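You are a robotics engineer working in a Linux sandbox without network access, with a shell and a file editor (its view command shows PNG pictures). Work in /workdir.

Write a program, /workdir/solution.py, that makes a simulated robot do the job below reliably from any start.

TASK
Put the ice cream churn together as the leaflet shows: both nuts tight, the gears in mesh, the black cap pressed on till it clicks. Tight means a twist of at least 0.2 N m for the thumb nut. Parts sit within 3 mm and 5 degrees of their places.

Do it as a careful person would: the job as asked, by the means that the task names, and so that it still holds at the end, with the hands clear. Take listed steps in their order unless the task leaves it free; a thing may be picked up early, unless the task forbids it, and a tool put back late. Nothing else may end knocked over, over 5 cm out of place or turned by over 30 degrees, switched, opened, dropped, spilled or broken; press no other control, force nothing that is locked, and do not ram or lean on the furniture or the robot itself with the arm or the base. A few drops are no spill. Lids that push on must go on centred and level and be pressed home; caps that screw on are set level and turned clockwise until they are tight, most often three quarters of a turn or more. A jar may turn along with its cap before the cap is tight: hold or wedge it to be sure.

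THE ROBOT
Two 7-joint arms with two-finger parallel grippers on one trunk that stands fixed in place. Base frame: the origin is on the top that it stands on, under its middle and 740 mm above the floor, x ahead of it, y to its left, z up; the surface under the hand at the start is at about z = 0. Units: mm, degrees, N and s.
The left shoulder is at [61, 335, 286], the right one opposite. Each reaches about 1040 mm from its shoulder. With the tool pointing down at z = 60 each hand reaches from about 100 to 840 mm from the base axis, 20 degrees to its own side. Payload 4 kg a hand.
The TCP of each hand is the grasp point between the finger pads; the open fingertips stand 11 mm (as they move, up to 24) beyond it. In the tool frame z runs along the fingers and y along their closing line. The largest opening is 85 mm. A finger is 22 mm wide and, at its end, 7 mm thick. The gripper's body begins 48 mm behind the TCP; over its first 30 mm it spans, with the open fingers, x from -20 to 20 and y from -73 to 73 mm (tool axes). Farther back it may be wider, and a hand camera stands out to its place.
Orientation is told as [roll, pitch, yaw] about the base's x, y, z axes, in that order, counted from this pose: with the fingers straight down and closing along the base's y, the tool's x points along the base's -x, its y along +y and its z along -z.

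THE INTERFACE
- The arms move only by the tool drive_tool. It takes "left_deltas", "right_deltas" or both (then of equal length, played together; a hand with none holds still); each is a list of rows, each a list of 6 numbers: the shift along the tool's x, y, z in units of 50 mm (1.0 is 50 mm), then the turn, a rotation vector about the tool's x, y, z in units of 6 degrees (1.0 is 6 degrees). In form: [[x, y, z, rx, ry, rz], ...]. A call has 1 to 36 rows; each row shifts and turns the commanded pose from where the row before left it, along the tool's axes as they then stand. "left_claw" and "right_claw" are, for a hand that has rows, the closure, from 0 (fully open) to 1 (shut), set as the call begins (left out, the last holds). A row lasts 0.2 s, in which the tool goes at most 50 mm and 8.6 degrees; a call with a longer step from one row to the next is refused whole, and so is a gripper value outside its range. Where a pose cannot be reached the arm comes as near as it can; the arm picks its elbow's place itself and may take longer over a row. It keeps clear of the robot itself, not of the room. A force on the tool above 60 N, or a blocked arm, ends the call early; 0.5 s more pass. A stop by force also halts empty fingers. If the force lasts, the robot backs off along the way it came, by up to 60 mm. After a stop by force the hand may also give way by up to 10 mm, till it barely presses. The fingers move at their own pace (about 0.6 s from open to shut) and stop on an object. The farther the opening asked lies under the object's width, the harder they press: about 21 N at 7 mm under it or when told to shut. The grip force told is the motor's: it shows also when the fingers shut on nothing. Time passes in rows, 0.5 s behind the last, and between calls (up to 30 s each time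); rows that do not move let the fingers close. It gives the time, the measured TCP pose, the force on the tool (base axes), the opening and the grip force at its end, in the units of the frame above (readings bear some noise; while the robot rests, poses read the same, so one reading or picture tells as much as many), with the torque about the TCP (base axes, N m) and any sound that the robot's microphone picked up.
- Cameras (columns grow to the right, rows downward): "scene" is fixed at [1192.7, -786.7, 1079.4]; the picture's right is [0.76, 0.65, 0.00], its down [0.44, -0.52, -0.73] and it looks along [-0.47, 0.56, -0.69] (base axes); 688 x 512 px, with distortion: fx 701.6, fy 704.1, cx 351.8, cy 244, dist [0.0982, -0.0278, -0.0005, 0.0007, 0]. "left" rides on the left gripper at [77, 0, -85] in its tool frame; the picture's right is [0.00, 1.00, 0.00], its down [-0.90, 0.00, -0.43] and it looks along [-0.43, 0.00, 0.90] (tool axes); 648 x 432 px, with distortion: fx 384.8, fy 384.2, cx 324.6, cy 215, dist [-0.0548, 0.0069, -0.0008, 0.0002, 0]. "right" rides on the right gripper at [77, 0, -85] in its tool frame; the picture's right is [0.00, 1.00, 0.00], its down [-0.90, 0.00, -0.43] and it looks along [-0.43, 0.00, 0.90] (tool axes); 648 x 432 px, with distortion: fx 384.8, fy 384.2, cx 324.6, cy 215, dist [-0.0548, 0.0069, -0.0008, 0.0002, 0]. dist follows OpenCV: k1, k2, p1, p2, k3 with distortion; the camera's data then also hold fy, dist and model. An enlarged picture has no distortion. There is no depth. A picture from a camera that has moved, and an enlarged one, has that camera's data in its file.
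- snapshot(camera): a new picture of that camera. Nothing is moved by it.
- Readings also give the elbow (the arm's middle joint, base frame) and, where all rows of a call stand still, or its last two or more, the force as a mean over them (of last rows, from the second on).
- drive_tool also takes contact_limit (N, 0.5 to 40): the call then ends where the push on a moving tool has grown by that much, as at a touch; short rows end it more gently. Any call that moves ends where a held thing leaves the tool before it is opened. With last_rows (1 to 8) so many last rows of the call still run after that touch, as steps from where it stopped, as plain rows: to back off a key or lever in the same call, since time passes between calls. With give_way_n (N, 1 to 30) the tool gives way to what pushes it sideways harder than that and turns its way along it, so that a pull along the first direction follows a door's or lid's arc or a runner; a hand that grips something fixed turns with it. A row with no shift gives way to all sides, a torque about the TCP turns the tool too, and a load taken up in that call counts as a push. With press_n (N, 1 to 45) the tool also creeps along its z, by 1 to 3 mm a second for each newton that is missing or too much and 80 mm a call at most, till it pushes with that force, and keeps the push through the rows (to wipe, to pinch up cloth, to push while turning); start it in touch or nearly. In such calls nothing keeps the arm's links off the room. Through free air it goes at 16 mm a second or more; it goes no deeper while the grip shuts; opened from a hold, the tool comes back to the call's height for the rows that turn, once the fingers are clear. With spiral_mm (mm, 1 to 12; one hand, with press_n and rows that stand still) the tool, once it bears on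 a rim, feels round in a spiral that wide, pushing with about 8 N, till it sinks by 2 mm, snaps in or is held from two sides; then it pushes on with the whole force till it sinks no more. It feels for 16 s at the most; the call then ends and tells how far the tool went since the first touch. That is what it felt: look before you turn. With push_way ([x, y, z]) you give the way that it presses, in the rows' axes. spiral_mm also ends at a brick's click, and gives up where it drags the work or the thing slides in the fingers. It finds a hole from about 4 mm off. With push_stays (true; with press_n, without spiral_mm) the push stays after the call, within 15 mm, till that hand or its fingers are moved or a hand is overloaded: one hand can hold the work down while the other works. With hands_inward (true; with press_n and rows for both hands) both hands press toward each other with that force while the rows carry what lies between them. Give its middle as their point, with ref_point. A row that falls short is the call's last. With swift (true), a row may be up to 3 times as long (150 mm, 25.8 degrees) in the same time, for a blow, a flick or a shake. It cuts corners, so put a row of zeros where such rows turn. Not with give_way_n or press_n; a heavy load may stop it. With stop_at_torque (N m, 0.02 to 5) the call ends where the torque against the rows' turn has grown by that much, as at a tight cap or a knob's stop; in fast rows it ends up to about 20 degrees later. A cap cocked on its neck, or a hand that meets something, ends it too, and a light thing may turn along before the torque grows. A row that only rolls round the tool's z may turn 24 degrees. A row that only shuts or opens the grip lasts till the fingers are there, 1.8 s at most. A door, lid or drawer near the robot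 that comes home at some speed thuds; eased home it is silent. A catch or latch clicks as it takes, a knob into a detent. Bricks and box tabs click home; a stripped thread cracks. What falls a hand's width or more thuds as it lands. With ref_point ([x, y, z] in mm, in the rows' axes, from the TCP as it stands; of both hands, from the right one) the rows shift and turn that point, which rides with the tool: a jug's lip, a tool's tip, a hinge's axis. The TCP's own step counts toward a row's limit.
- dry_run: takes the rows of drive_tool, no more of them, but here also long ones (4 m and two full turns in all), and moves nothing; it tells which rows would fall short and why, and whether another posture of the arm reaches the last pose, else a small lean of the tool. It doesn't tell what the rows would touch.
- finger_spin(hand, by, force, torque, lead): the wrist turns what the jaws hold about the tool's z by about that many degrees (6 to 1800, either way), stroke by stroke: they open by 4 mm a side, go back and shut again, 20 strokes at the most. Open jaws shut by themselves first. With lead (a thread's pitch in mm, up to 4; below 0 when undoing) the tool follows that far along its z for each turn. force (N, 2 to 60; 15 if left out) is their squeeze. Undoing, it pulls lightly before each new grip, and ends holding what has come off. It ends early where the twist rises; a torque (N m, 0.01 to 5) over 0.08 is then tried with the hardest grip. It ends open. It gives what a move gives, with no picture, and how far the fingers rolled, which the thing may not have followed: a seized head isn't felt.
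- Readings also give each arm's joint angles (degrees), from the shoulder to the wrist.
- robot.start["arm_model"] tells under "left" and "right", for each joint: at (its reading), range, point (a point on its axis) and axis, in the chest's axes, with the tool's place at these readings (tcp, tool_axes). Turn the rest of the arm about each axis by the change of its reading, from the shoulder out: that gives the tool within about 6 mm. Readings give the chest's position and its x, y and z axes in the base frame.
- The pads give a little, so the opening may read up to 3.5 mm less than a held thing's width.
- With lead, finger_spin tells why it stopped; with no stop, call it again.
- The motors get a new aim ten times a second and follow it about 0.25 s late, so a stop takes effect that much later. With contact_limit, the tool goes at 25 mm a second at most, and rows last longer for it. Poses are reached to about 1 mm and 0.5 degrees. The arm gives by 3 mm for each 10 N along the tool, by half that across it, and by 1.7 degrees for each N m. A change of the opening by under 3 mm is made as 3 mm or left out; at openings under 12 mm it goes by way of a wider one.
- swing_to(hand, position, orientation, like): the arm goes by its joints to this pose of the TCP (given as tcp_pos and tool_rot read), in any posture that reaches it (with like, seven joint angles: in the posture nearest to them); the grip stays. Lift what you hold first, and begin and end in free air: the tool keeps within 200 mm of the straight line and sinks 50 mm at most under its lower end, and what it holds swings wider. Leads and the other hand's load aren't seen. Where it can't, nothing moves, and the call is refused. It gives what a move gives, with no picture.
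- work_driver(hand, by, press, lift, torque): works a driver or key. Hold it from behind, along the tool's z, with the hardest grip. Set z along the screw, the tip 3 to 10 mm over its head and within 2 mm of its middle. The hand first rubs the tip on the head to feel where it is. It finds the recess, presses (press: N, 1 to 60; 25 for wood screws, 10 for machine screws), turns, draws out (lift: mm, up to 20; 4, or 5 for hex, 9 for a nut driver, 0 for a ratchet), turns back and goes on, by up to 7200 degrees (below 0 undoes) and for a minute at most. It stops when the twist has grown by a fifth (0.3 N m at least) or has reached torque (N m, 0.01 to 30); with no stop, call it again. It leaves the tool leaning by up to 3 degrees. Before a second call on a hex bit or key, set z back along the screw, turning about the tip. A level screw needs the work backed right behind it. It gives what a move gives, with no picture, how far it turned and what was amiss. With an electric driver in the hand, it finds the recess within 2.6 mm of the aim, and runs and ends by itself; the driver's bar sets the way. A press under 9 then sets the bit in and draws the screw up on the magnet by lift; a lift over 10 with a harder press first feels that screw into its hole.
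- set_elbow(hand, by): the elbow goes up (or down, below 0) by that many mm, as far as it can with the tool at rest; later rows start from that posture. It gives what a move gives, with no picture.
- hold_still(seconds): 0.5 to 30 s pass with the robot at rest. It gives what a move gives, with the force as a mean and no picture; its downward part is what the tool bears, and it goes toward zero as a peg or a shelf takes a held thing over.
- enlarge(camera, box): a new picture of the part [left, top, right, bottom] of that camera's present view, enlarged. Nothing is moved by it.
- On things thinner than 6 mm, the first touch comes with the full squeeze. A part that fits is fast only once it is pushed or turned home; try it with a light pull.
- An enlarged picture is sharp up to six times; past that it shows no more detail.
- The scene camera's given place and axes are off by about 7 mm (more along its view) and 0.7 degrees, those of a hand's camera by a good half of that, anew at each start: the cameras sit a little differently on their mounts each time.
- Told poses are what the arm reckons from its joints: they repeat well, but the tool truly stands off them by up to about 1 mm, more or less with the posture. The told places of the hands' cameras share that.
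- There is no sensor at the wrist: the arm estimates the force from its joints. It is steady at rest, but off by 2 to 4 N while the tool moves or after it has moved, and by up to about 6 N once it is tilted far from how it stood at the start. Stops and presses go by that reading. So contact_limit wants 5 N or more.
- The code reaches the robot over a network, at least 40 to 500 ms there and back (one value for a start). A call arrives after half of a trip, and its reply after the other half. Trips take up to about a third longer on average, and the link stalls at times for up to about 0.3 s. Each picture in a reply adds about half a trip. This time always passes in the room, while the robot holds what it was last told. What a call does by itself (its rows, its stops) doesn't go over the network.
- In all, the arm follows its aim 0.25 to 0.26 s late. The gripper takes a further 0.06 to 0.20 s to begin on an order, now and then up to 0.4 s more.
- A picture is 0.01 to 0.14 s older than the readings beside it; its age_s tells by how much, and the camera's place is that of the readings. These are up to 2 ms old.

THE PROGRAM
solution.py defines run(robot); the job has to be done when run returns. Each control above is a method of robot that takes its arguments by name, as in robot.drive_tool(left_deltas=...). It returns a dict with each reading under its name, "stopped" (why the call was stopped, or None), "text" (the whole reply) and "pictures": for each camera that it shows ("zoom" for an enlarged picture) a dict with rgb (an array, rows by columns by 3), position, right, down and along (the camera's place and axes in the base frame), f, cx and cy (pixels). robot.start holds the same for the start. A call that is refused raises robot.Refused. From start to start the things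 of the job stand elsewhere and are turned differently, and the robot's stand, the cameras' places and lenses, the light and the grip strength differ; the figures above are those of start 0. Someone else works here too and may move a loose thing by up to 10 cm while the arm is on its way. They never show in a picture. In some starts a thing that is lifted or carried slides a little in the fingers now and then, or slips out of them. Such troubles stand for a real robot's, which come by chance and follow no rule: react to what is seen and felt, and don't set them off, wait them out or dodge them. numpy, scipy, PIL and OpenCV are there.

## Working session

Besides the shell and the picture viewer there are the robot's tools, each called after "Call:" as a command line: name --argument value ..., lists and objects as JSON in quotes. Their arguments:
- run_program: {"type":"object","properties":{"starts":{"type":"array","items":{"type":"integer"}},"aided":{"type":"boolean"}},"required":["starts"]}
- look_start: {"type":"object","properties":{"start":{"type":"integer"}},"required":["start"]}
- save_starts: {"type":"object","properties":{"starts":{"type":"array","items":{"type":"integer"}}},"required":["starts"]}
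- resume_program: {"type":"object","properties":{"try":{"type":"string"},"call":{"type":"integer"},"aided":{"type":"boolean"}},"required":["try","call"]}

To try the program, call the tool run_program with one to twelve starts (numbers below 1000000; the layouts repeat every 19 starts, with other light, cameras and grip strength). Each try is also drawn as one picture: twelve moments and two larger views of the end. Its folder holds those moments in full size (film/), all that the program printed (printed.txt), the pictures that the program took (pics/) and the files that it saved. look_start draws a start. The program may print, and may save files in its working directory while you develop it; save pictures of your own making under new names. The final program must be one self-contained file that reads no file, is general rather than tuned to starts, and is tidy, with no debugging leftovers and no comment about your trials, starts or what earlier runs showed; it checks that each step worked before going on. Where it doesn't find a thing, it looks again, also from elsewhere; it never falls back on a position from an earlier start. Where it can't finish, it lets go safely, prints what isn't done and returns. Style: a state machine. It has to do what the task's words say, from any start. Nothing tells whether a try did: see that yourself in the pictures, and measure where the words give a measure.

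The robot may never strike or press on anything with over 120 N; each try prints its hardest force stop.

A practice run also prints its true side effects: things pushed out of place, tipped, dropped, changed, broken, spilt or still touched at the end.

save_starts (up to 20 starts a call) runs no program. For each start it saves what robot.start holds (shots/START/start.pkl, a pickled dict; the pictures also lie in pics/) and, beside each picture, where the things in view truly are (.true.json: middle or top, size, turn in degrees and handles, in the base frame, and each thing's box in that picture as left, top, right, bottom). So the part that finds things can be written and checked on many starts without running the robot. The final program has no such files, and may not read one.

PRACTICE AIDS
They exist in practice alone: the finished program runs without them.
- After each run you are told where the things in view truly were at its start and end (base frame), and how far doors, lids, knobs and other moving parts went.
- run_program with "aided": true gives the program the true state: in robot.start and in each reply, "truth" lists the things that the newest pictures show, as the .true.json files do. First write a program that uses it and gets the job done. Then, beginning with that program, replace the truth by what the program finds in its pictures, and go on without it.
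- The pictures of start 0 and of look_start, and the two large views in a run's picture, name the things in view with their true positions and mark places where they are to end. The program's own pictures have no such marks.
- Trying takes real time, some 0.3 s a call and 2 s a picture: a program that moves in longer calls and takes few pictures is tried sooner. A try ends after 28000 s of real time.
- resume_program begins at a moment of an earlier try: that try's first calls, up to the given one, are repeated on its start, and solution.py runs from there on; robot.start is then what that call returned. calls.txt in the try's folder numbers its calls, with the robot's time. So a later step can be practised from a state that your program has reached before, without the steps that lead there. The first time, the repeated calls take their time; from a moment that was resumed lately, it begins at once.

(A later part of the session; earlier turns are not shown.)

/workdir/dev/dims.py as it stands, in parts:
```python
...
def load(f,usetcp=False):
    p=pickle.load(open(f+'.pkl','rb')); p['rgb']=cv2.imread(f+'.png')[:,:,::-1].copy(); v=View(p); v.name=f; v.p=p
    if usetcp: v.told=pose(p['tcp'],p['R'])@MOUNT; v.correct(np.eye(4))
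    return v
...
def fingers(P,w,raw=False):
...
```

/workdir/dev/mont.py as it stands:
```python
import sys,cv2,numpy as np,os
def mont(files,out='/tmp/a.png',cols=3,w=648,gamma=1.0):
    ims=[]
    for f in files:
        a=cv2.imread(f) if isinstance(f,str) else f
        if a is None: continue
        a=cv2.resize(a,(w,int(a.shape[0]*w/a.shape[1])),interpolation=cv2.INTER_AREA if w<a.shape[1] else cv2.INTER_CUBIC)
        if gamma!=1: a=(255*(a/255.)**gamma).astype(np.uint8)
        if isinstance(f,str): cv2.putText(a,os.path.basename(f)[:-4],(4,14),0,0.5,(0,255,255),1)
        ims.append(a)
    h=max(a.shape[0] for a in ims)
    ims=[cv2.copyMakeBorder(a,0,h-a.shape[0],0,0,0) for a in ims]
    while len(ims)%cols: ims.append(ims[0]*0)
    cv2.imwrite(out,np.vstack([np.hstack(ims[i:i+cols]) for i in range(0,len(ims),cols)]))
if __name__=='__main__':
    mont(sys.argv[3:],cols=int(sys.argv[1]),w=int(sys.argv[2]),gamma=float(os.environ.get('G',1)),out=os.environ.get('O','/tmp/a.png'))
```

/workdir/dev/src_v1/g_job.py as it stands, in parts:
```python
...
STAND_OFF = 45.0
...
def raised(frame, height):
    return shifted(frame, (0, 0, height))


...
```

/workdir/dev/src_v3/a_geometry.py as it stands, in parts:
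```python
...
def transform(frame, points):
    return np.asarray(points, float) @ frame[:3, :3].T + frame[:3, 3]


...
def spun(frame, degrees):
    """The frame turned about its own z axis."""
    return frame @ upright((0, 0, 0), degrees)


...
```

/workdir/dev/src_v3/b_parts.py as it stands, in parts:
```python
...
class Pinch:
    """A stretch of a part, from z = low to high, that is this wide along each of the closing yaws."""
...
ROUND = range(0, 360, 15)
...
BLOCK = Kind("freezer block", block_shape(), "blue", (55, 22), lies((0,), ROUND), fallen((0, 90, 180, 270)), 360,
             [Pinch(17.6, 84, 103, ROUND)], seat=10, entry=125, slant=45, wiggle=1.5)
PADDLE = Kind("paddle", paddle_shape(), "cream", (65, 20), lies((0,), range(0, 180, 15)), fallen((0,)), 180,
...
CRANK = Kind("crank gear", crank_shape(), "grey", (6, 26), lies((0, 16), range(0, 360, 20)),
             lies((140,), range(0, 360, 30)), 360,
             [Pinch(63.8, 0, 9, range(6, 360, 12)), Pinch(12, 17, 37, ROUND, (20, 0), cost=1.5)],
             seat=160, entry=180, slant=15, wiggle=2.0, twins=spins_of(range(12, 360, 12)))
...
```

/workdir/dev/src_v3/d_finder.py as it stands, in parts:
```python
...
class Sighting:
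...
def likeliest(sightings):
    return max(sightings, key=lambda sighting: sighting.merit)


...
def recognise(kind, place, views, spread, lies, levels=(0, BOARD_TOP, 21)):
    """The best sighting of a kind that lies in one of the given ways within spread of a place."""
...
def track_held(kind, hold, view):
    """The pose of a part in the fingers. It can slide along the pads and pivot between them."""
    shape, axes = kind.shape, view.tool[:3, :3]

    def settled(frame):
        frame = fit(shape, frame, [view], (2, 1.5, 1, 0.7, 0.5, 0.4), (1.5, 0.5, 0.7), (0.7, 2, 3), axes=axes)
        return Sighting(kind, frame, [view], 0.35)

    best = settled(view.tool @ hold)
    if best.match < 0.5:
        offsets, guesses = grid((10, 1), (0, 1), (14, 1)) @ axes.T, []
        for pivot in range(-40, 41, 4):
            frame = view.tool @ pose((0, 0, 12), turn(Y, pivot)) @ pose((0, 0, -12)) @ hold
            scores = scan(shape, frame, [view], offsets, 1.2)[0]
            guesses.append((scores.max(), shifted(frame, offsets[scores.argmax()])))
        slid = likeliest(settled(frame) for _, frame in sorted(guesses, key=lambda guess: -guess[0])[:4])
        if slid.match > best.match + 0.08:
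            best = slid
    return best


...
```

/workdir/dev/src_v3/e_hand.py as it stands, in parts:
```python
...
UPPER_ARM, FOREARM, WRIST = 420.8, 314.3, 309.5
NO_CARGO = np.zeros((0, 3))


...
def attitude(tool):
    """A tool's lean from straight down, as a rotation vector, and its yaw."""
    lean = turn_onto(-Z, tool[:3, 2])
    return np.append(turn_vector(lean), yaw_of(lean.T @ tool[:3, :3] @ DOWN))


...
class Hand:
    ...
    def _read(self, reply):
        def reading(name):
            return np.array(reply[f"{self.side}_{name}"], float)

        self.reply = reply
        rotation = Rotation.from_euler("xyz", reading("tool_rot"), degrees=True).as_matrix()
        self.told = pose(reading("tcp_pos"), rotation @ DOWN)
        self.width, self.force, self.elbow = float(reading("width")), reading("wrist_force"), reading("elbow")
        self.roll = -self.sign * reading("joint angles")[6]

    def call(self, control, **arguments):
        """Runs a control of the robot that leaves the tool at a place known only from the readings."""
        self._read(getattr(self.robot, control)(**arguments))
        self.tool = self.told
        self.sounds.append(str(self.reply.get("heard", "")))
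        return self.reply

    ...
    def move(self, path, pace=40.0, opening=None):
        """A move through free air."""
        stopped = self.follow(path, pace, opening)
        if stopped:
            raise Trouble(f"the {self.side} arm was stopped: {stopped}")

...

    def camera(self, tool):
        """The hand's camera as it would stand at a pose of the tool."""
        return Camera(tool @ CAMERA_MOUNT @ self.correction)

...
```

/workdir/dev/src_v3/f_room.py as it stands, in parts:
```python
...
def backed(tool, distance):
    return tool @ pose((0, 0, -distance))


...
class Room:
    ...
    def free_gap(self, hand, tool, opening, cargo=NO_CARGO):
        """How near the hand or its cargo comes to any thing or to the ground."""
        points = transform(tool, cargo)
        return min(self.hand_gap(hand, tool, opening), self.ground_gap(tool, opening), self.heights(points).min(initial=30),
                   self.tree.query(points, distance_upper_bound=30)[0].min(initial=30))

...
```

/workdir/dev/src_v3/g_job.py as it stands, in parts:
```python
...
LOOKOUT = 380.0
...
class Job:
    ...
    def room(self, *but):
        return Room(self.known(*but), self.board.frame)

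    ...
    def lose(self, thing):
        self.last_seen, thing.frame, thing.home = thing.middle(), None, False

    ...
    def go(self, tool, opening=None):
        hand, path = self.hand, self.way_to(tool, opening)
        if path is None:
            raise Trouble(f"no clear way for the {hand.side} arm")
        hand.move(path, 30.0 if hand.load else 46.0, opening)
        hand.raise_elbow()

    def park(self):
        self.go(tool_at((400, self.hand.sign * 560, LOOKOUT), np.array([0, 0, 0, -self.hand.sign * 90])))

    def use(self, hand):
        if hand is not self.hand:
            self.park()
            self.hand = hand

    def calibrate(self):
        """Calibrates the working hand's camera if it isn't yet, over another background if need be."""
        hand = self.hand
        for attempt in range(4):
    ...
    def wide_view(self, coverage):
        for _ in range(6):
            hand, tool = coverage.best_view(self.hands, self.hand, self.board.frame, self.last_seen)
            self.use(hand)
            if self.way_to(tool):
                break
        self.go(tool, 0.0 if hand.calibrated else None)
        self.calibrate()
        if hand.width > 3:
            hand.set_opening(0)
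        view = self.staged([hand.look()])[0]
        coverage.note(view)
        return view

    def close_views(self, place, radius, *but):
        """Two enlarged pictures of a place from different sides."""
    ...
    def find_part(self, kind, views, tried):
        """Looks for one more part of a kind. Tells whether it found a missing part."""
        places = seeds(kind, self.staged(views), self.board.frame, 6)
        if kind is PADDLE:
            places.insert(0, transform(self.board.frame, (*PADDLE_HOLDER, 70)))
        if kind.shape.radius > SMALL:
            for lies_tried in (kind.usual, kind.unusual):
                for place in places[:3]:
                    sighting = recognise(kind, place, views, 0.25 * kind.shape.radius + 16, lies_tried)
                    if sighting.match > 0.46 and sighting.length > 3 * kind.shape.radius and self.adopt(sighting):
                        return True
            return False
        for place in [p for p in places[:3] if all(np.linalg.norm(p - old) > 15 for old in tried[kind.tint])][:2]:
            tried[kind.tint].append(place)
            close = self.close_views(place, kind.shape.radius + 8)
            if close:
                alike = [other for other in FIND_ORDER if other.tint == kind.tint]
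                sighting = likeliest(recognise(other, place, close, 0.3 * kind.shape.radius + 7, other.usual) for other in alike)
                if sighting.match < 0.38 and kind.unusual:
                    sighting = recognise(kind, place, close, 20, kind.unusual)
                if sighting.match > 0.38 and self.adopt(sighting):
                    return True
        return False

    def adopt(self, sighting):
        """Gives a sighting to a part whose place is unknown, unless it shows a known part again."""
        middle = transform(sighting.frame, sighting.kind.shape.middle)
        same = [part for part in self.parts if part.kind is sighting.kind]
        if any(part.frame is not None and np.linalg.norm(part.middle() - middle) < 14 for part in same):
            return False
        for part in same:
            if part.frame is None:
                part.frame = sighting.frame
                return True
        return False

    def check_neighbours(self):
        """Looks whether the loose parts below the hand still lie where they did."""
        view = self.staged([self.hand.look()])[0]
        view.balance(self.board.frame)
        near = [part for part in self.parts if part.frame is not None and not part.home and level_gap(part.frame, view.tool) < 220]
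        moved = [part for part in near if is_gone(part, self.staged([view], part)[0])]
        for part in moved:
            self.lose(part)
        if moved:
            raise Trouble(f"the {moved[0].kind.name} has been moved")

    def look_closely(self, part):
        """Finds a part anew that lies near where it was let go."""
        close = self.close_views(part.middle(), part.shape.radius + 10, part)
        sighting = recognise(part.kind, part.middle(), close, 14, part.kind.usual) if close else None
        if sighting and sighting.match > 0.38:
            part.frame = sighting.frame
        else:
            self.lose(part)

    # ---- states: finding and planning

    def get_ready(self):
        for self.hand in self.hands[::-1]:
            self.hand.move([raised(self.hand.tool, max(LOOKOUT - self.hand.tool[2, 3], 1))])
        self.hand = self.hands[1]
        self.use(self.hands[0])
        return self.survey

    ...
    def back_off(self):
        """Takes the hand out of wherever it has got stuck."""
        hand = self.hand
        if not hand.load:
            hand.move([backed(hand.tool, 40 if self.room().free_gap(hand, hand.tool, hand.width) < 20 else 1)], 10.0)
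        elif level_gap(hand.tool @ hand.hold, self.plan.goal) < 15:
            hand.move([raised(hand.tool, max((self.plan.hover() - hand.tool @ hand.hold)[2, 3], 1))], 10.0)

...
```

```bash
cd /workdir/dev; python3 lv.py 010:12 205 290 ar | cut -c1-250 | head -90; python3 - <<'E'
import pickle
for n in (0,3):
    s=pickle.load(open(f'/workdir/shots/{n}/start.pkl','rb'))
    print(s['chest position'], s['chest axes'])
    for k,v in s['arm_model']['right'].items(): print(k,v)
E
```

```text
205 478s TRACK 060 block match 0.48 len 107 (506.4 87.5 19.4 yaw 137.2 tilt 0.1) d=[-0.71 -0.75 -1.24] r=[0.08 -0.06 2.69]
205 478s STATE choose block
205 478s STATE approach plan left block final from (652.7 -110.9 10.3 yaw -90.7 tilt 1.0) lean 14 grip [-7.18 0. 110.64] goal (594.8 88.1 20.6 yaw 44.9 tilt 0.0)
206 489s {n33} [397.7 -559.9 379.8] [-0.2 -0.1 89.8] [1.6 0.8 0.2] 27.1 
207 495s {n27 claw 0.54} [644.6 -72.6 173.2] [1.8 13.5 95.8] [-1.7 -0.5 0.4] 39.3 
209 497s {n2} [655.0 -94.2 163.6] [0.7 14.1 89.1] [-2.6 0.1 0.4] 39.3 
210 497s TRACK 063 block match 0.62 len 275 (653.9 -110.9 10.7 yaw -90.0 tilt 0.2) d=[1.23 -0.01 0.39] r=[-0.73 -0.36 0.72]
210 497s STATE grasp block
211 500s {n12 contact_limit: 6.0} [654.9 -104.2 121.1] [0.0 14.9 89.8] [0.1 -0.6 1.7] 39.3 
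212 501s {n1 claw 1.0} [655.1 -104.2 121.4] [0.0 14.9 90.3] [0.7 -0.8 2.9] 18.2 
213 503s {n6} [655.1 -104.7 156.2] [-0.1 14.9 90.3] [0.2 0.2 0.4] 0.0 stopped in row 6 (left hand): the held thing left the tool 
213 503s TROUBLE grasp the block slipped out of the fingers
213 503s STATE recover block
214 504s {n2} [655.4 -104.9 157.4] [0.0 14.9 90.3] [0.2 0.2 -0.3] 0.0 
214 504s STATE choose block
214 504s STATE survey block
215 508s {n16 claw 1.0} [540.0 60.0 379.9] [0.0 0.2 0.1] [2.2 -0.5 -0.1] 0.0 
216 509s set_elbow {hand: left by: 22.33} [540.0 60.0 380.1] [0.0 0.2 0.1] [0.0 1.3 0.2] 0.0 
218 512s {n8 claw 1.0} [420.7 -100.1 379.6] [-0.1 -0.1 0.1] [0.4 -0.7 0.4] 0.0 
219 512s RECOG 064_219_recog_pail [573.33 93.33 76.] match 0.58 len 2562 merit 1429 (549.1 43.8 10.1 yaw 90.2 tilt 0.3)
219 512s TRACK 065 pail match 0.57 len 2576 (548.4 43.7 10.9 yaw 90.3 tilt 0.0) d=[-0.65 -0.11 -0.07] r=[-0.01 0. 0.03]
219 512s RECOG 067_219_recog_block [638. -110. 66.] match 0.69 len 369 merit 269 (654.8 -111.6 8.0 yaw -88.2 tilt 0.4)
219 512s STATE choose block
219 512s STATE approach plan left block final from (654.8 -111.6 8.0 yaw -88.2 tilt 0.4) lean 15 grip [-7.18 0. 110.64] goal (594.8 88.1 20.6 yaw 44.9 tilt 0.0)
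220 521s {n15 claw 0.54} [637.7 -92.1 177.7] [-1.3 13.7 84.5] [0.4 -0.4 2.4] 39.9 
222 523s {n2} [655.6 -91.2 161.8] [0.3 15.3 92.1] [-1.3 -0.7 1.2] 39.9 
223 523s TRACK 068 block match 0.57 len 255 (654.4 -109.5 8.7 yaw -87.1 tilt 0.1) d=[-0.4 2.09 0.68] r=[0.16 -0.45 1.06]
223 523s STATE grasp block
224 526s {n12 contact_limit: 6.0} [654.7 -102.3 118.9] [0.0 15.0 92.9] [-0.5 0.6 0.4] 39.9 
225 528s {n1 claw 1.0} [654.9 -102.6 121.0] [-0.2 15.1 92.8] [-0.8 0.0 2.8] 18.2 
226 529s {n6} [655.0 -101.9 154.6] [-0.1 15.0 92.8] [0.7 -0.7 -0.4] 0.0 stopped in row 6 (left hand): the held thing left the tool 
226 529s TROUBLE grasp the block slipped out of the fingers
226 529s STATE recover block
227 530s {n2} [655.0 -102.2 155.7] [-0.1 15.0 92.9] [0.0 0.3 -1.5] 0.0 
227 530s STATE choose block
227 530s STATE survey block
228 534s {n16 claw 1.0} [539.6 59.5 380.3] [0.0 -0.1 0.1] [-1.2 -2.0 0.5] 0.0 
230 537s {n8 claw 1.0} [420.0 -99.2 379.9] [0.0 -0.2 0.2] [0.9 -0.9 -1.1] 0.0 
231 537s RECOG 069_231_recog_pail [573.33 93.33 76.] match 0.58 len 2604 merit 1461 (548.5 43.8 10.3 yaw 90.2 tilt 0.1)
231 537s TRACK 070 pail match 0.57 len 2582 (548.2 43.8 10.9 yaw 90.3 tilt 0.0) d=[-0.33 -0. -0.07] r=[-0.02 -0. 0.04]
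231 537s RECOG 072_231_recog_block [638. -110. 66.] match 0.67 len 365 merit 257 (660.2 -119.2 0.9 yaw -90.4 tilt 0.1)
231 537s STATE choose block
231 537s STATE approach plan left block final from (660.2 -119.2 0.9 yaw -90.4 tilt 0.1) lean 15 grip [-7.18 0. 110.64] goal (594.8 88.1 20.6 yaw 44.9 tilt 0.0)
232 547s {n15 claw 0.54} [643.3 -100.2 170.1] [-1.7 13.9 82.9] [-2.2 1.1 1.2] 39.9 
234 548s {n2} [660.1 -100.3 153.9] [0.1 14.8 89.8] [0.7 0.7 -0.3] 39.9 
235 548s TRACK 073 block match 0.44 len 199 (652.5 -113.3 1.0 yaw -92.3 tilt 1.8) d=[-7.66 5.87 0.09] r=[-1.48 1.16 -2.]
235 548s TROUBLE approach the block has been moved
235 548s STATE recover block
236 550s {n2} [660.3 -100.4 155.5] [0.0 14.8 89.7] [0.1 0.1 -1.2] 39.9 
236 550s STATE choose block
236 550s STATE approach plan left block final from (652.5 -113.3 1.0 yaw -92.3 tilt 1.8) lean 17 grip [-7.18 0. 110.64] goal (594.8 88.1 20.6 yaw 44.9 tilt 0.0)
237 554s {n2 claw 0.54} [657.3 -90.4 154.7] [1.0 16.5 88.1] [1.4 0.4 0.6] 39.9 
239 556s {n2} [656.6 -90.3 153.9] [1.0 16.4 88.1] [2.1 0.7 0.6] 39.9 
240 556s TRACK 074 block match 0.45 len 194 (652.3 -113.9 1.0 yaw -93.9 tilt 1.3) d=[-0.22 -0.63 0.01] r=[0.83 0.02 -1.55]
240 556s STATE grasp block
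241 560s {n13 contact_limit: 6.0} [656.4 -103.0 119.4] [1.0 15.9 86.2] [1.3 -0.2 1.0] 39.9 TOUCH 
241 560s TROUBLE grasp the fingers met something on the way to the block
241 560s STATE recover block
242 561s {n2} [655.5 -102.4 120.6] [1.0 16.0 86.2] [1.2 -0.4 0.7] 39.9 
242 561s STATE choose block
242 561s STATE survey block
243 565s {n15 claw 1.0} [539.6 59.6 380.4] [0.2 0.4 -0.1] [-1.6 -0.1 -1.6] 17.5 
244 565s {n1 claw 1.0} [539.7 59.8 380.6] [0.2 0.4 0.0] [-1.6 0.0 -1.5] 17.5 
246 568s {n8 claw 1.0} [420.4 -99.4 378.7] [-0.2 -0.4 0.0] [2.7 -0.9 -3.1] 17.5 
247 569s {n1 claw 1.0} [420.6 -99.1 379.2] [-0.2 -0.4 0.0] [2.7 -1.0 -3.0] 17.5 
248 569s RECOG 075_248_recog_pail [573.33 93.33 76.] match 0.44 len 1912 merit 447 (548.9 43.6 9.9 yaw 90.0 tilt 0.4)
248 569s TRACK 076 pail match 0.43 len 1880 (548.2 43.8 10.9 yaw 90.1 tilt 0.0) d=[-0.66 0.16 -0.07] r=[-0.04 -0.01 0.17]
248 569s RECOG block [696.67 -51.33 66.] match 0.27 len 149 merit -90 (702.2 -55.4 20.9 yaw -83.2 tilt 2.9)
248 569s RECOG block [652.67 -29.33 66.] match 0.27 len 127 merit -80 (654.9 -32.6 11.0 yaw -149.2 tilt 2.0)
248 569s RECOG 078_248_recog_block [740.67 -51.33 66.] match 0.51 len 37 merit 16 (768.7 -23.6 11.0 yaw -119.8 tilt 0.2)
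248 569s RECOG block [696.67 -51.33 66.] match 0.23 len 113 merit -111 (650.9 9.6 49.7 yaw 29.8 tilt 91.4)
248 569s RECOG 079_248_recog_block [652.67 -29.33 66.] match 0.31 len 119 merit -43 (690.2 -61.4 46.9 yaw 30.2 tilt 87.8)
248 569s RECOG block [740.67 -51.33 66.] match 0.29 len 25 merit -12 (719.9 -3.3 60.2 yaw -114.1 tilt 89.8)
249 580s {n10 claw 1.0} [540.5 60.9 380.0] [-0.1 -0.3 44.9] [-1.3 -0.2 -2.3] 17.5 
250 580s {n1 claw 1.0} [540.3 60.7 380.3] [-0.1 -0.4 44.8] [-1.2 -0.6 -2.0] 17.5 
251 580s RECOG block [762.67 110. 66.] match 0.18 len 66 merit -115 (771.0 135.0 21.1 yaw 132.3 tilt 2.2)
251 580s RECOG block [608.67 154. 66.] match 0.11 len 106 merit -425 (590.0 175.9 -0.1 yaw -59.3 tilt 5.6)
251 580s RECOG block [718.67 110. 66.] match 0.16 len 115 merit -258 (742.3 127.2 21.1 yaw 127.9 tilt 2.8)
251 580s RECOG block [762.67 110. 66.] match 0.35 len 201 merit -27 (769.2 81.9 51.1 yaw -163.9 tilt 91.7)
251 580s RECOG block [608.67 154. 66.] match 0.17 len 102 merit -201 (662.6 99.7 11.5 yaw 84.6 tilt 88.9)
251 580s RECOG block [718.67 110. 66.] match 0.17 len 105 merit -199 (745.2 176.8 71.9 yaw -178.3 tilt 91.2)
252 593s {n28 claw 1.0} [540.2 60.9 379.9] [0.1 -0.2 -135.0] [0.3 -0.1 -1.2] 17.5 
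253 594s {n1 claw 1.0} [540.3 60.9 379.9] [0.1 -0.2 -135.0] [0.3 0.0 -1.2] 17.5 
254 594s RECOG block [762.67 110. 66.] match 0.18 len 66 merit -115 (771.0 135.0 21.1 yaw 132.3 tilt 2.2)
254 594s RECOG block [608.67 154. 66.] match 0.11 len 106 merit -425 (590.0 175.9 -0.1 yaw -59.3 tilt 5.6)
254 594s RECOG block [718.67 110. 66.] match 0.16 len 115 merit -258 (742.3 127.2 21.1 yaw 127.9 tilt 2.8)
254 594s RECOG block [762.67 110. 66.] match 0.35 len 201 merit -27 (769.2 81.9 51.1 yaw -163.9 tilt 91.7)
254 594s RECOG block [608.67 154. 66.] match 0.17 len 102 merit -201 (662.6 99.7 11.5 yaw 84.6 tilt 88.9)
254 594s RECOG block [718.67 110. 66.] match 0.17 len 105 merit -199 (745.2 176.8 71.9 yaw -178.3 tilt 91.2)
255 603s {n8 claw 1.0} [639.7 221.2 379.2] [0.0 -0.2 -134.6] [-2.0 -2.6 -0.5] 17.5 
[-0.2, -0.0, 285.7] [[1.0, 0.0, 0.0], [0.0, 1.0, 0.0], [0.0, 0.0, 1.0]]
at [26.47, 21.13, 39.31, 87.97, -13.63, 75.78, -165.75]
range [[-175.0, 175.0], [-126.0, 126.0], [-175.0, 175.0], [2.0, 145.0], [-175.0, 175.0], [-117.0, 117.0], [-175.0, 175.0]]
point [[60.0, -330.0, -128.3], [62.4, -334.8, 0.0], [133.1, -306.7, 196.3], [202.2, -266.8, 391.1], [399.1, -310.6, 338.4], [498.7, -335.8, 312.4], [498.7, -335.6, 144.9]]
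axis [[0.0, 0.0, 1.0], [-0.4457, 0.8952, 0.0], [-0.3226, -0.1607, -0.9328], [0.184, 0.956, -0.2283], [-0.9393, 0.2395, 0.2457], [0.2471, 0.969, 0.0002], [0.0, -0.0002, 1.0]]
slides [False, False, False, False, False, False, False]
tcp [498.7, -335.6, 2.9]
tool_axes [[-1.0, 0.0009, 0.0], [0.0009, 1.0, 0.0002], [0.0, 0.0002, -1.0]]
[0.1, 0.1, 285.7] [[1.0, 0.0, 0.0], [0.0, 1.0, 0.0], [0.0, 0.0, 1.0]]
at [117.18, -29.13, 71.71, 96.82, 27.56, 92.54, 133.47]
range [[-175.0, 175.0], [-126.0, 126.0], [-175.0, 175.0], [2.0, 145.0], [-175.0, 175.0], [-117.0, 117.0], [-175.0, 175.0]]
point [[60.0, -330.0, -128.3], [64.8, -327.5, 0.0], [117.2, -415.7, 183.8], [159.8, -503.0, 370.5], [299.0, -348.3, 383.5], [371.7, -271.5, 388.6], [372.0, -270.9, 221.1]]
axis [[0.0, 0.0, 1.0], [-0.8896, -0.4567, 0.0], [-0.2223, 0.433, -0.8736], [-0.658, 0.5945, 0.4621], [-0.688, -0.7242, -0.048], [-0.725, 0.6888, -0.0001], [-0.0026, -0.0026, 1.0]]
slides [False, False, False, False, False, False, False]
tcp [372.4, -270.5, 79.1]
tool_axes [[-1.0, 0.0012, -0.0026], [0.0011, 1.0, 0.0026], [0.0026, 0.0026, -1.0]]
```

```bash
cd /workdir/dev; R=../runs/010_start12; python3 mont.py 3 1560 $R/ov_039* $R/ov_040* $R/ov_042* $R/ov_054* $R/ov_055* $R/ov_063*; python3 - <<'E'
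import pickle
for n in range(19):
    s=pickle.load(open(f'/workdir/shots/{n}/start.pkl','rb'))
    print(n,s['left_joint angles'],s['right_joint angles'],s['left_tcp_pos'],s['right_tcp_pos'])
E
python3 lv.py 010:15 0 1000 | grep -B8 "TROUBLE grasp" | cut -c1-250
```

```text
0 [7.4, 22.9, -32.6, 85.0, 12.5, 75.6, 139.0] [26.5, 21.1, 39.3, 88.0, -13.6, 75.8, -165.7] [446.3, 110.5, 288.5] [498.7, -335.6, 288.6]
1 [2.7, 15.3, -29.3, 81.8, 7.5, 84.8, 148.1] [-0.3, 18.1, -37.2, 79.4, 10.8, 86.2, 143.8] [431.0, 160.0, 355.6] [435.9, -146.6, 357.2]
2 [-21.7, 18.6, -59.4, 86.3, 16.0, 84.1, 141.9] [-12.3, 19.8, -52.2, 82.5, 15.5, 85.3, 140.4] [419.6, 187.4, 346.5] [430.3, -162.3, 349.9]
3 [21.0, 14.2, -24.2, 86.3, 5.8, 80.7, 134.5] [117.2, -29.1, 71.7, 96.8, 27.6, 92.5, 133.5] [368.9, 72.9, 334.8] [372.5, -270.4, 364.8]
4 [21.7, 22.6, -18.0, 68.5, 7.0, 90.0, 141.6] [29.3, 24.5, 60.8, 81.1, -21.3, 86.5, -149.5] [453.3, 76.6, 366.4] [494.7, -403.4, 335.9]
5 [-29.3, 19.9, -67.1, 90.8, 18.5, 81.6, 140.7] [-23.8, 18.2, -60.3, 88.7, 16.0, 82.2, 142.7] [412.2, 203.6, 329.9] [416.8, -194.6, 337.5]
6 [13.9, 8.3, -25.5, 84.6, 3.6, 87.8, 140.7] [-43.4, 42.6, -77.3, 90.9, 41.9, 80.7, 142.2] [357.5, 117.4, 381.9] [499.1, -335.4, 244.3]
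7 [-14.2, 29.7, -49.7, 80.5, 22.5, 80.0, 144.4] [3.1, 23.1, -37.7, 86.0, 14.3, 75.8, 137.9] [504.8, 201.2, 292.8] [443.5, -118.5, 289.1]
8 [-17.4, 14.1, -49.4, 82.1, 10.6, 88.7, 148.6] [8.5, 6.0, -28.2, 86.0, 2.9, 88.7, 143.4] [415.5, 196.7, 379.9] [349.8, -137.1, 388.3]
9 [5.5, 15.1, -25.3, 84.4, 6.5, 82.0, 149.1] [-18.5, 19.9, -55.5, 92.0, 16.7, 77.0, 140.8] [430.4, 160.3, 339.9] [421.9, -182.0, 305.4]
10 [-7.1, 20.7, -48.4, 80.2, 15.3, 85.9, 139.4] [-9.7, 16.9, -45.3, 82.7, 12.0, 85.3, 144.6] [435.9, 146.1, 350.7] [427.3, -170.1, 356.1]
11 [24.1, 23.1, -15.4, 65.4, 6.0, 92.3, 142.0] [-46.1, 23.5, -89.6, 86.3, 23.5, 93.1, 137.9] [454.4, 69.9, 376.9] [392.8, -239.5, 385.0]
12 [4.5, 19.1, -32.8, 79.3, 10.2, 84.6, 143.1] [-36.4, 35.0, -77.8, 87.0, 34.3, 85.5, 138.1] [440.4, 132.5, 346.3] [474.5, -265.3, 303.6]
13 [-6.0, 13.0, -35.8, 81.3, 7.6, 88.2, 150.6] [-2.5, 17.7, -36.2, 89.3, 10.5, 76.5, 145.1] [420.2, 186.6, 377.7] [430.8, -161.4, 306.4]
14 [13.4, 11.0, -29.2, 84.6, 5.3, 85.7, 137.4] [-31.2, 30.3, -68.1, 83.5, 28.0, 84.8, 143.4] [362.8, 100.6, 367.5] [480.7, -254.0, 317.4]
15 [-30.4, 22.7, 20.8, 66.6, -7.9, 92.0, -130.5] [13.8, 8.5, -25.7, 83.7, 3.7, 88.7, 140.6] [408.2, 653.0, 373.2] [357.5, -117.4, 385.7]
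16 [8.0, 16.7, -23.1, 88.6, 6.7, 76.1, 148.2] [-26.6, 32.2, -67.0, 81.2, 29.4, 85.6, 140.7] [434.1, 152.5, 304.9] [491.1, -233.0, 314.9]
17 [2.0, 14.2, -29.1, 80.1, 6.9, 87.1, 149.3] [-7.1, 19.0, -42.4, 91.1, 13.2, 75.0, 142.8] [428.8, 165.8, 371.6] [429.4, -164.8, 295.5]
18 [-0.2, 18.8, -35.0, 89.3, 10.9, 75.3, 143.7] [-44.8, 33.1, -84.7, 85.5, 33.0, 90.9, 141.8] [434.2, 151.6, 298.0] [454.9, -297.7, 340.6]
91 220s TROUBLE align the block cant be put in as it is held
93 223s HELD 027 block match 0.57 len 242 tool axes d=[-0.06 -0.01 0.2] r=[-0.07 0.02 -0.11] hold [-0.64 -0.46 115.02]
95 228s HELD 028 block match 0.57 len 243 tool axes d=[1. 0.43 -0.25] r=[-0.39 1.29 -1.69] hold [0.36 -0.03 114.78]
96 231s {n11 contact_limit: 6.0} [281.7 -91.5 125.2] [0.4 -2.0 -167.4] [-1.7 0.6 1.3] 18.0 
102 240s STATE approach plan left block final from (393.3 -53.3 12.6 yaw 44.9 tilt 0.5) lean 1 grip [0. 0. 111.92] goal (526.9 93.6 21.5 yaw 90.0 tilt 0.0)
106 252s TRACK 030 block match 0.55 len 265 (392.7 -53.5 12.2 yaw 44.8 tilt 0.2) d=[-0.65 -0.2 -0.49] r=[-0.02 0.3 -0.15]
107 255s {n13 contact_limit: 6.0} [391.4 -52.9 122.8] [0.4 0.4 -135.1] [-0.7 -0.1 -0.6] 40.0 
109 258s {n6} [392.1 -52.4 157.6] [0.2 -0.1 -135.1] [-2.0 1.0 -1.7] 0.0 stopped in row 6 (left hand): the held thing left the tool 
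109 258s TROUBLE grasp the block slipped out of the fingers
```

View /tmp/a.png

```text
read_image /tmp/a.png failed: ret.returncode=1, ret.stderr=b'convert: the picture is 4680x2080 pixels; each side may be at most 4096\n'
```

```bash
cd /workdir/dev; R=../runs/010_start12; python3 mont.py 3 600 $R/ov_039* $R/ov_040* $R/ov_042* $R/ov_054* $R/ov_055* $R/ov_063*
```

```text
(no output)
```

View /tmp/a.png

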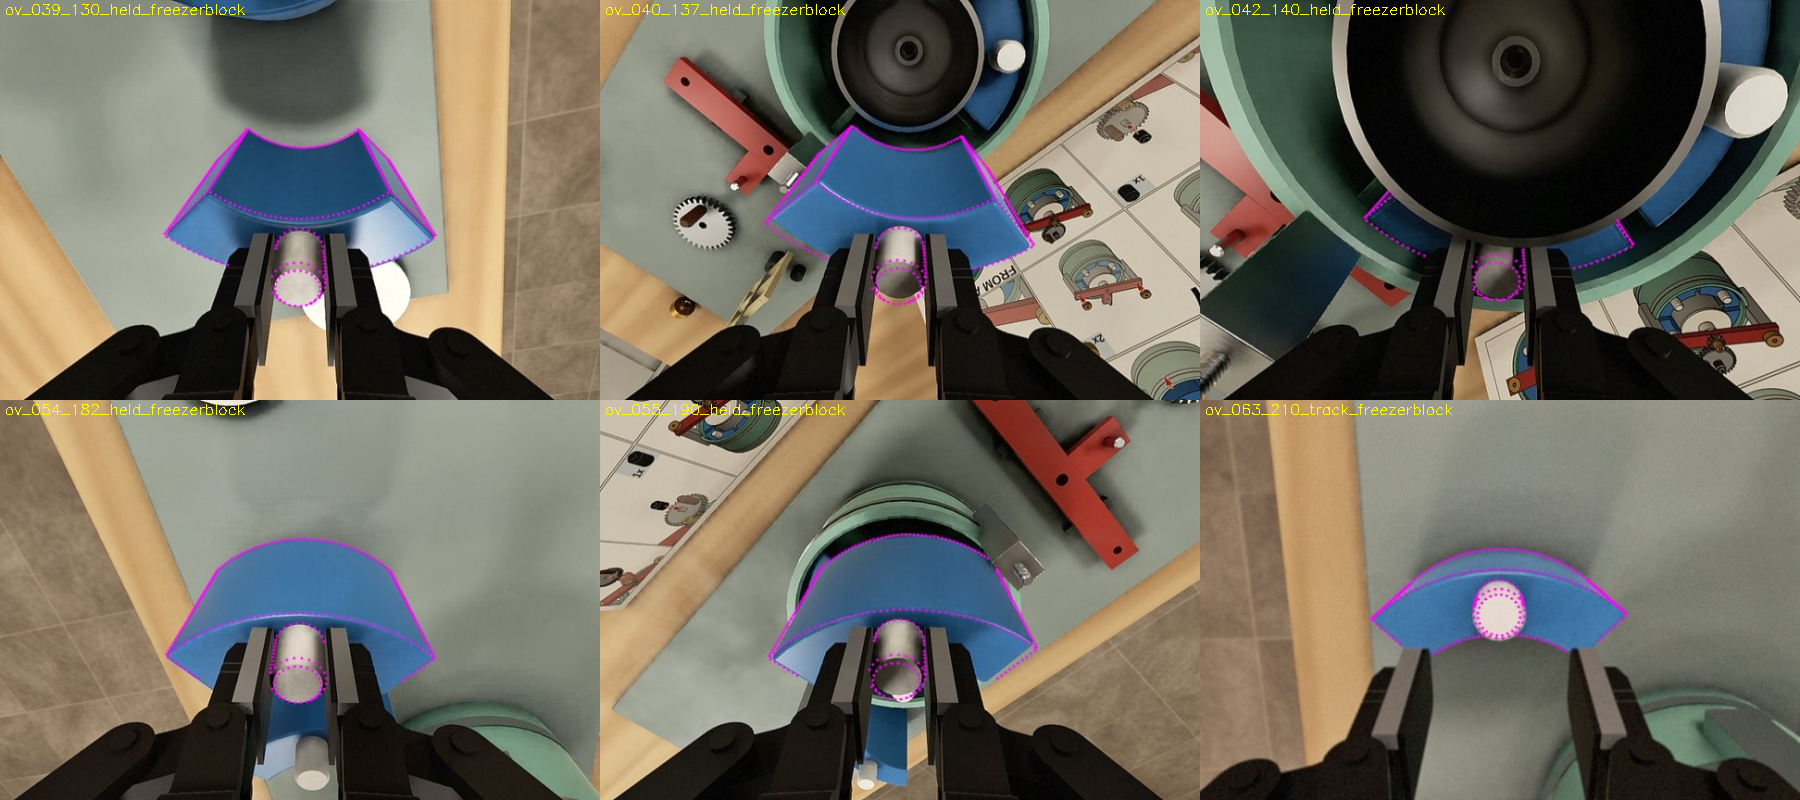

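```bash
cd /workdir/dev; python3 - <<'E'
def sub(path, old, new, n=1):
    s=open(path).read(); assert s.count(old)==n, (path, old[:60], s.count(old)); open(path,'w').write(s.replace(old,new))
def between(path, a, b, new):
    s=open(path).read(); i=s.index(a); j=s.index(b,i); open(path,'w').write(s[:i]+new+s[j:])
g='src/g_job.py'; b='src/b_parts.py'; e='src/e_hand.py'; d='src/d_finder.py'
sub(b,"[Pinch(17.6, 84, 103, ROUND)], seat=10, entry=125, slant=45, wiggle=1.5)",
 "[Pinch(17.6, 84, 103, (90, 270), (-4, 0)), Pinch(17.6, 84, 103, ROUND, cost=3.0)],\n             seat=10, entry=125, slant=45, wiggle=1.5)")
sub(d,'''    """The pose of a part in the fingers. It can slide along the pads and pivot between them."""''',
 '''    """The pose of a part in the fingers. It can slide along the pads, pivot between them and roll if it is round."""''')
sub(d,'''    best = settled(view.tool @ hold)
''','''    rolls = (0, -4, 4, -8, 8, -14, 14) if kind in (BLOCK, CRANK) else (0,)
    best = likeliest(settled(spun(view.tool, roll) @ hold) for roll in rolls)
    best = likeliest([best, settled(best.frame)])
''')
sub(e,'''        self.roll = -self.sign * reading("joint angles")[6]
''','''        self.joints = reading("joint angles")
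        self.roll = -self.sign * self.joints[6]
''')
sub(e,'''    def camera(self, tool):''','''    def is_wound(self):
        """Whether the joints stand so far round that the arm may meet their ends."""
        return np.abs(self.joints[[0, 2, 4]]).max() > 110 or self.joints[5] < 0

    def unwind(self):
        """Swings the arm into its plain posture; the tool has to be high in free air."""
        self.call("swing_to", hand=self.side, position=self.tool[:3, 3].tolist(),
                  orientation=[0.0, 0.0, float(attitude(self.tool)[3])], like=PLAIN_POSTURE)

    def camera(self, tool):''')
sub(e,"NO_CARGO = np.zeros((0, 3))\n","PLAIN_POSTURE = [0, 20, 0, 85, 0, 80, 0]\nNO_CARGO = np.zeros((0, 3))\n")
sub(g,'''            self.park()
            self.hand = hand
''','''            self.park()
            self.hand = hand
        if hand.is_wound():
            self.park()
            hand.unwind()
''')
sub(g,'''            self.hand.move([raised(self.hand.tool, max(LOOKOUT - self.hand.tool[2, 3], 1))])
''','''            self.hand.move([raised(self.hand.tool, max(LOOKOUT - self.hand.tool[2, 3], 1))])
            if self.hand.is_wound():
                self.hand.unwind()
''')
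sub(g,"        self.go(tool, 0.0 if hand.calibrated else None)\n","        self.go(tool)\n")
sub(g,'''            hand.move([backed(hand.tool, 40 if self.room().free_gap(hand, hand.tool, hand.width) < 20 else 1)], 10.0)
''','''            hand.move([backed(hand.tool, STAND_OFF if hand.tool[2, 3] < 240 else 1)], 10.0)
''')
sub(g,'''                    if sighting.match > 0.46 and sighting.length > 3 * kind.shape.radius and self.adopt(sighting):
                        return True
''','''                    part = sighting.match > 0.46 and sighting.length > 3 * kind.shape.radius and self.adopt(sighting)
                    if part and (len(views) > 5 and lies_tried is kind.usual or self.look_closely(part)):
                        return True
''')
between(g,"    def adopt(self","    def check_neighbours",'''    def adopt(self, sighting):
        """Gives a sighting to a part whose place is unknown, unless it shows a known part again. Returns that part."""
        middle = transform(sighting.frame, sighting.kind.shape.middle)
        same = [part for part in self.parts if part.kind is sighting.kind]
        if any(part.frame is not None and np.linalg.norm(part.middle() - middle) < 14 for part in same):
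            return None
        part = next((part for part in same if part.frame is None), None)
        if part:
            part.frame = sighting.frame
        return part

''')
between(g,"    def look_closely(self","    # ---- states: finding and planning",'''    def look_closely(self, part):
        """Measures a part whose pose is roughly known from two sides. Tells whether it is there."""
        close = self.close_views(part.middle(), part.shape.radius + 10, part)
        sighting = recognise(part.kind, part.middle(), close, 14, [part.frame[:3, :3], *part.kind.usual]) if close else None
        if sighting and sighting.match > 0.38:
            part.frame = sighting.frame
            return True
        self.lose(part)
        return False

''')
E
for s in 7 14 16 18; do echo == $s; python3 lv.py 010:$s 0 1000 | grep -B3 "TROUBLE" | cut -c1-220 | head -24; done
```

```text
== 7
102 250s HELD 027 block match 0.62 len 138 tool axes d=[-2.07 0.02 -0.72] r=[-0.05 -1.66 0.52] hold [-10.22 1.49 109.96]
104 254s {n6 contact_limit: 6.0} [501.8 49.9 134.6] [-0.8 7.6 -138.6] [1.0 1.7 -3.3] 17.9 TOUCH 
105 254s HELD 028 block match 0.52 len 128 tool axes d=[-2.38 0.19 -0.21] r=[-0.01 -1.21 -1.09] hold [-12.6 1.67 109.75]
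106 255s TROUBLE insert the block stays 6 mm above its seat
--
127 287s HELD 035 block match 0.61 len 148 tool axes d=[-1.56 0.34 -0.25] r=[-0.21 -1.04 -0.05] hold [-20.44 0.68 109.16]
129 290s {n6 contact_limit: 6.0} [501.8 48.7 134.2] [-0.4 13.4 -140.4] [-1.1 1.4 -2.6] 17.9 TOUCH 
130 290s HELD 036 block match 0.63 len 143 tool axes d=[-3.16 -0.24 -0.86] r=[0.27 -1.94 -0.44] hold [-23.6 0.43 108.3]
131 291s TROUBLE insert the block stays 6 mm above its seat
--
258 546s TRACK 123 lid match 0.94 len 371 (719.6 -291.8 7.9 yaw -1.1 tilt 12.6) d=[1.49 2.38 0.19] r=[-0.07 1.16 -0.66]
259 550s {n13 contact_limit: 6.0} [721.3 -294.6 46.8] [0.1 2.8 133.3] [-0.4 1.6 -0.6] 48.3 
261 554s {n6} [721.2 -294.5 82.2] [0.1 2.9 133.3] [-0.3 0.0 -1.4] 0.0 stopped in row 6 (right hand): the held thing left the tool 
261 554s TROUBLE grasp the lid slipped out of the fingers
--
297 628s {n12 contact_limit: 6.0} [582.3 271.2 36.0] [1.5 0.2 -179.9] [-2.7 -1.7 0.0] 84.9 
300 632s HELD 137 bridge match 0.70 len 430 tool axes d=[-0.35 -0.21 0.46] r=[1.06 -0.32 0.11] hold [-2.85 20.79 15.94]
301 635s {n22} [571.9 242.4 244.8] [1.3 0.5 -164.5] [-0.4 1.3 0.7] 59.6 stopped in row 10 (left hand): the held thing left the tool {heard: thud}
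301 635s TROUBLE carry the bridge slipped out of the fingers
== 14
101 238s HELD 028 block match 0.54 len 227 tool axes d=[-0.33 1.69 1.03] r=[-1.16 0.37 1.45] hold [-0.33 1.69 112.94]
108 250s HELD 029 block match 0.61 len 256 tool axes d=[0.02 -0.2 0.56] r=[0.38 0.82 -0.18] hold [-0.31 1.49 113.51]
108 250s TRACK 030 pail match 0.63 len 2508 (463.1 31.0 10.5 yaw 135.1 tilt 0.1) d=[-0.12 -0.09 -0.09] r=[-0.06 0.05 0.11]
108 250s TROUBLE align the block cant be put in as it is held
110 253s HELD 031 block match 0.63 len 262 tool axes d=[-0.09 -0.08 0.15] r=[0.06 0.02 -0.06] hold [-0.4 1.41 113.66]
117 262s HELD 032 block match 0.62 len 260 tool axes d=[-0.07 -0.04 0.07] r=[0.04 -0. 0.06] hold [-0.47 1.36 113.73]
117 262s TRACK 033 pail match 0.68 len 2837 (463.5 31.1 10.5 yaw 135.1 tilt 0.1) d=[0.36 0.12 -0.01] r=[-0.07 -0.06 -0.02]
117 262s TROUBLE align the block cant be put in as it is held
== 16
137 328s HELD 042 block match 0.55 len 232 tool axes d=[-0.18 -1.16 0.45] r=[0.75 0.47 0.64] hold [-0.18 -1.16 112.37]
144 339s HELD 043 block match 0.55 len 236 tool axes d=[0.21 0.48 1.] r=[-0.56 0.42 0.18] hold [0.03 -0.68 113.37]
144 339s TRACK 044 pail match 0.63 len 2343 (499.1 -5.5 10.2 yaw 90.0 tilt 0.1) d=[-0.35 -0.93 -0.59] r=[0.01 0.05 -0.09]
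144 339s TROUBLE align the block cant be put in as it is held
146 341s HELD 045 block match 0.55 len 235 tool axes d=[-0.12 0.33 0.39] r=[-0.26 0.16 0.19] hold [-0.09 -0.36 113.76]
153 349s HELD 046 block match 0.56 len 239 tool axes d=[-0.03 0.22 0.28] r=[-0.11 0.06 0.19] hold [-0.12 -0.13 114.04]
153 349s TRACK 047 pail match 0.62 len 2345 (499.3 -5.7 10.1 yaw 90.0 tilt 0.0) d=[0.17 -0.22 -0.08] r=[0.01 0.04 0.06]
153 349s TROUBLE align the block cant be put in as it is held
== 18
125 335s HELD 037 block match 0.60 len 257 tool axes d=[0.26 -1.64 1.2] r=[1.06 0.82 -0.83] hold [0.26 -1.64 113.12]
133 352s HELD 038 block match 0.65 len 280 tool axes d=[-0.22 0.49 1.01] r=[-0.47 0.11 0.23] hold [0.04 -1.15 114.12]
133 352s TRACK 039 pail match 0.66 len 2612 (450.3 -6.7 11.1 yaw 89.8 tilt 0.1) d=[0. -0.55 0.46] r=[-0.01 -0.09 0.]
133 352s TROUBLE align the block cant be put in as it is held
135 356s HELD 040 block match 0.65 len 276 tool axes d=[-0.03 0.06 0.16] r=[-0.01 0.02 0.08] hold [0.01 -1.09 114.28]
142 367s HELD 041 block match 0.65 len 276 tool axes d=[0.03 0.05 -0.03] r=[-0.04 0.02 -0.03] hold [0.05 -1.05 114.26]
142 367s TRACK 042 pail match 0.67 len 2639 (450.5 -6.9 10.9 yaw 89.9 tilt 0.1) d=[0.21 -0.13 -0.21] r=[-0.06 -0.07 0.1]
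142 367s TROUBLE align the block cant be put in as it is held
```

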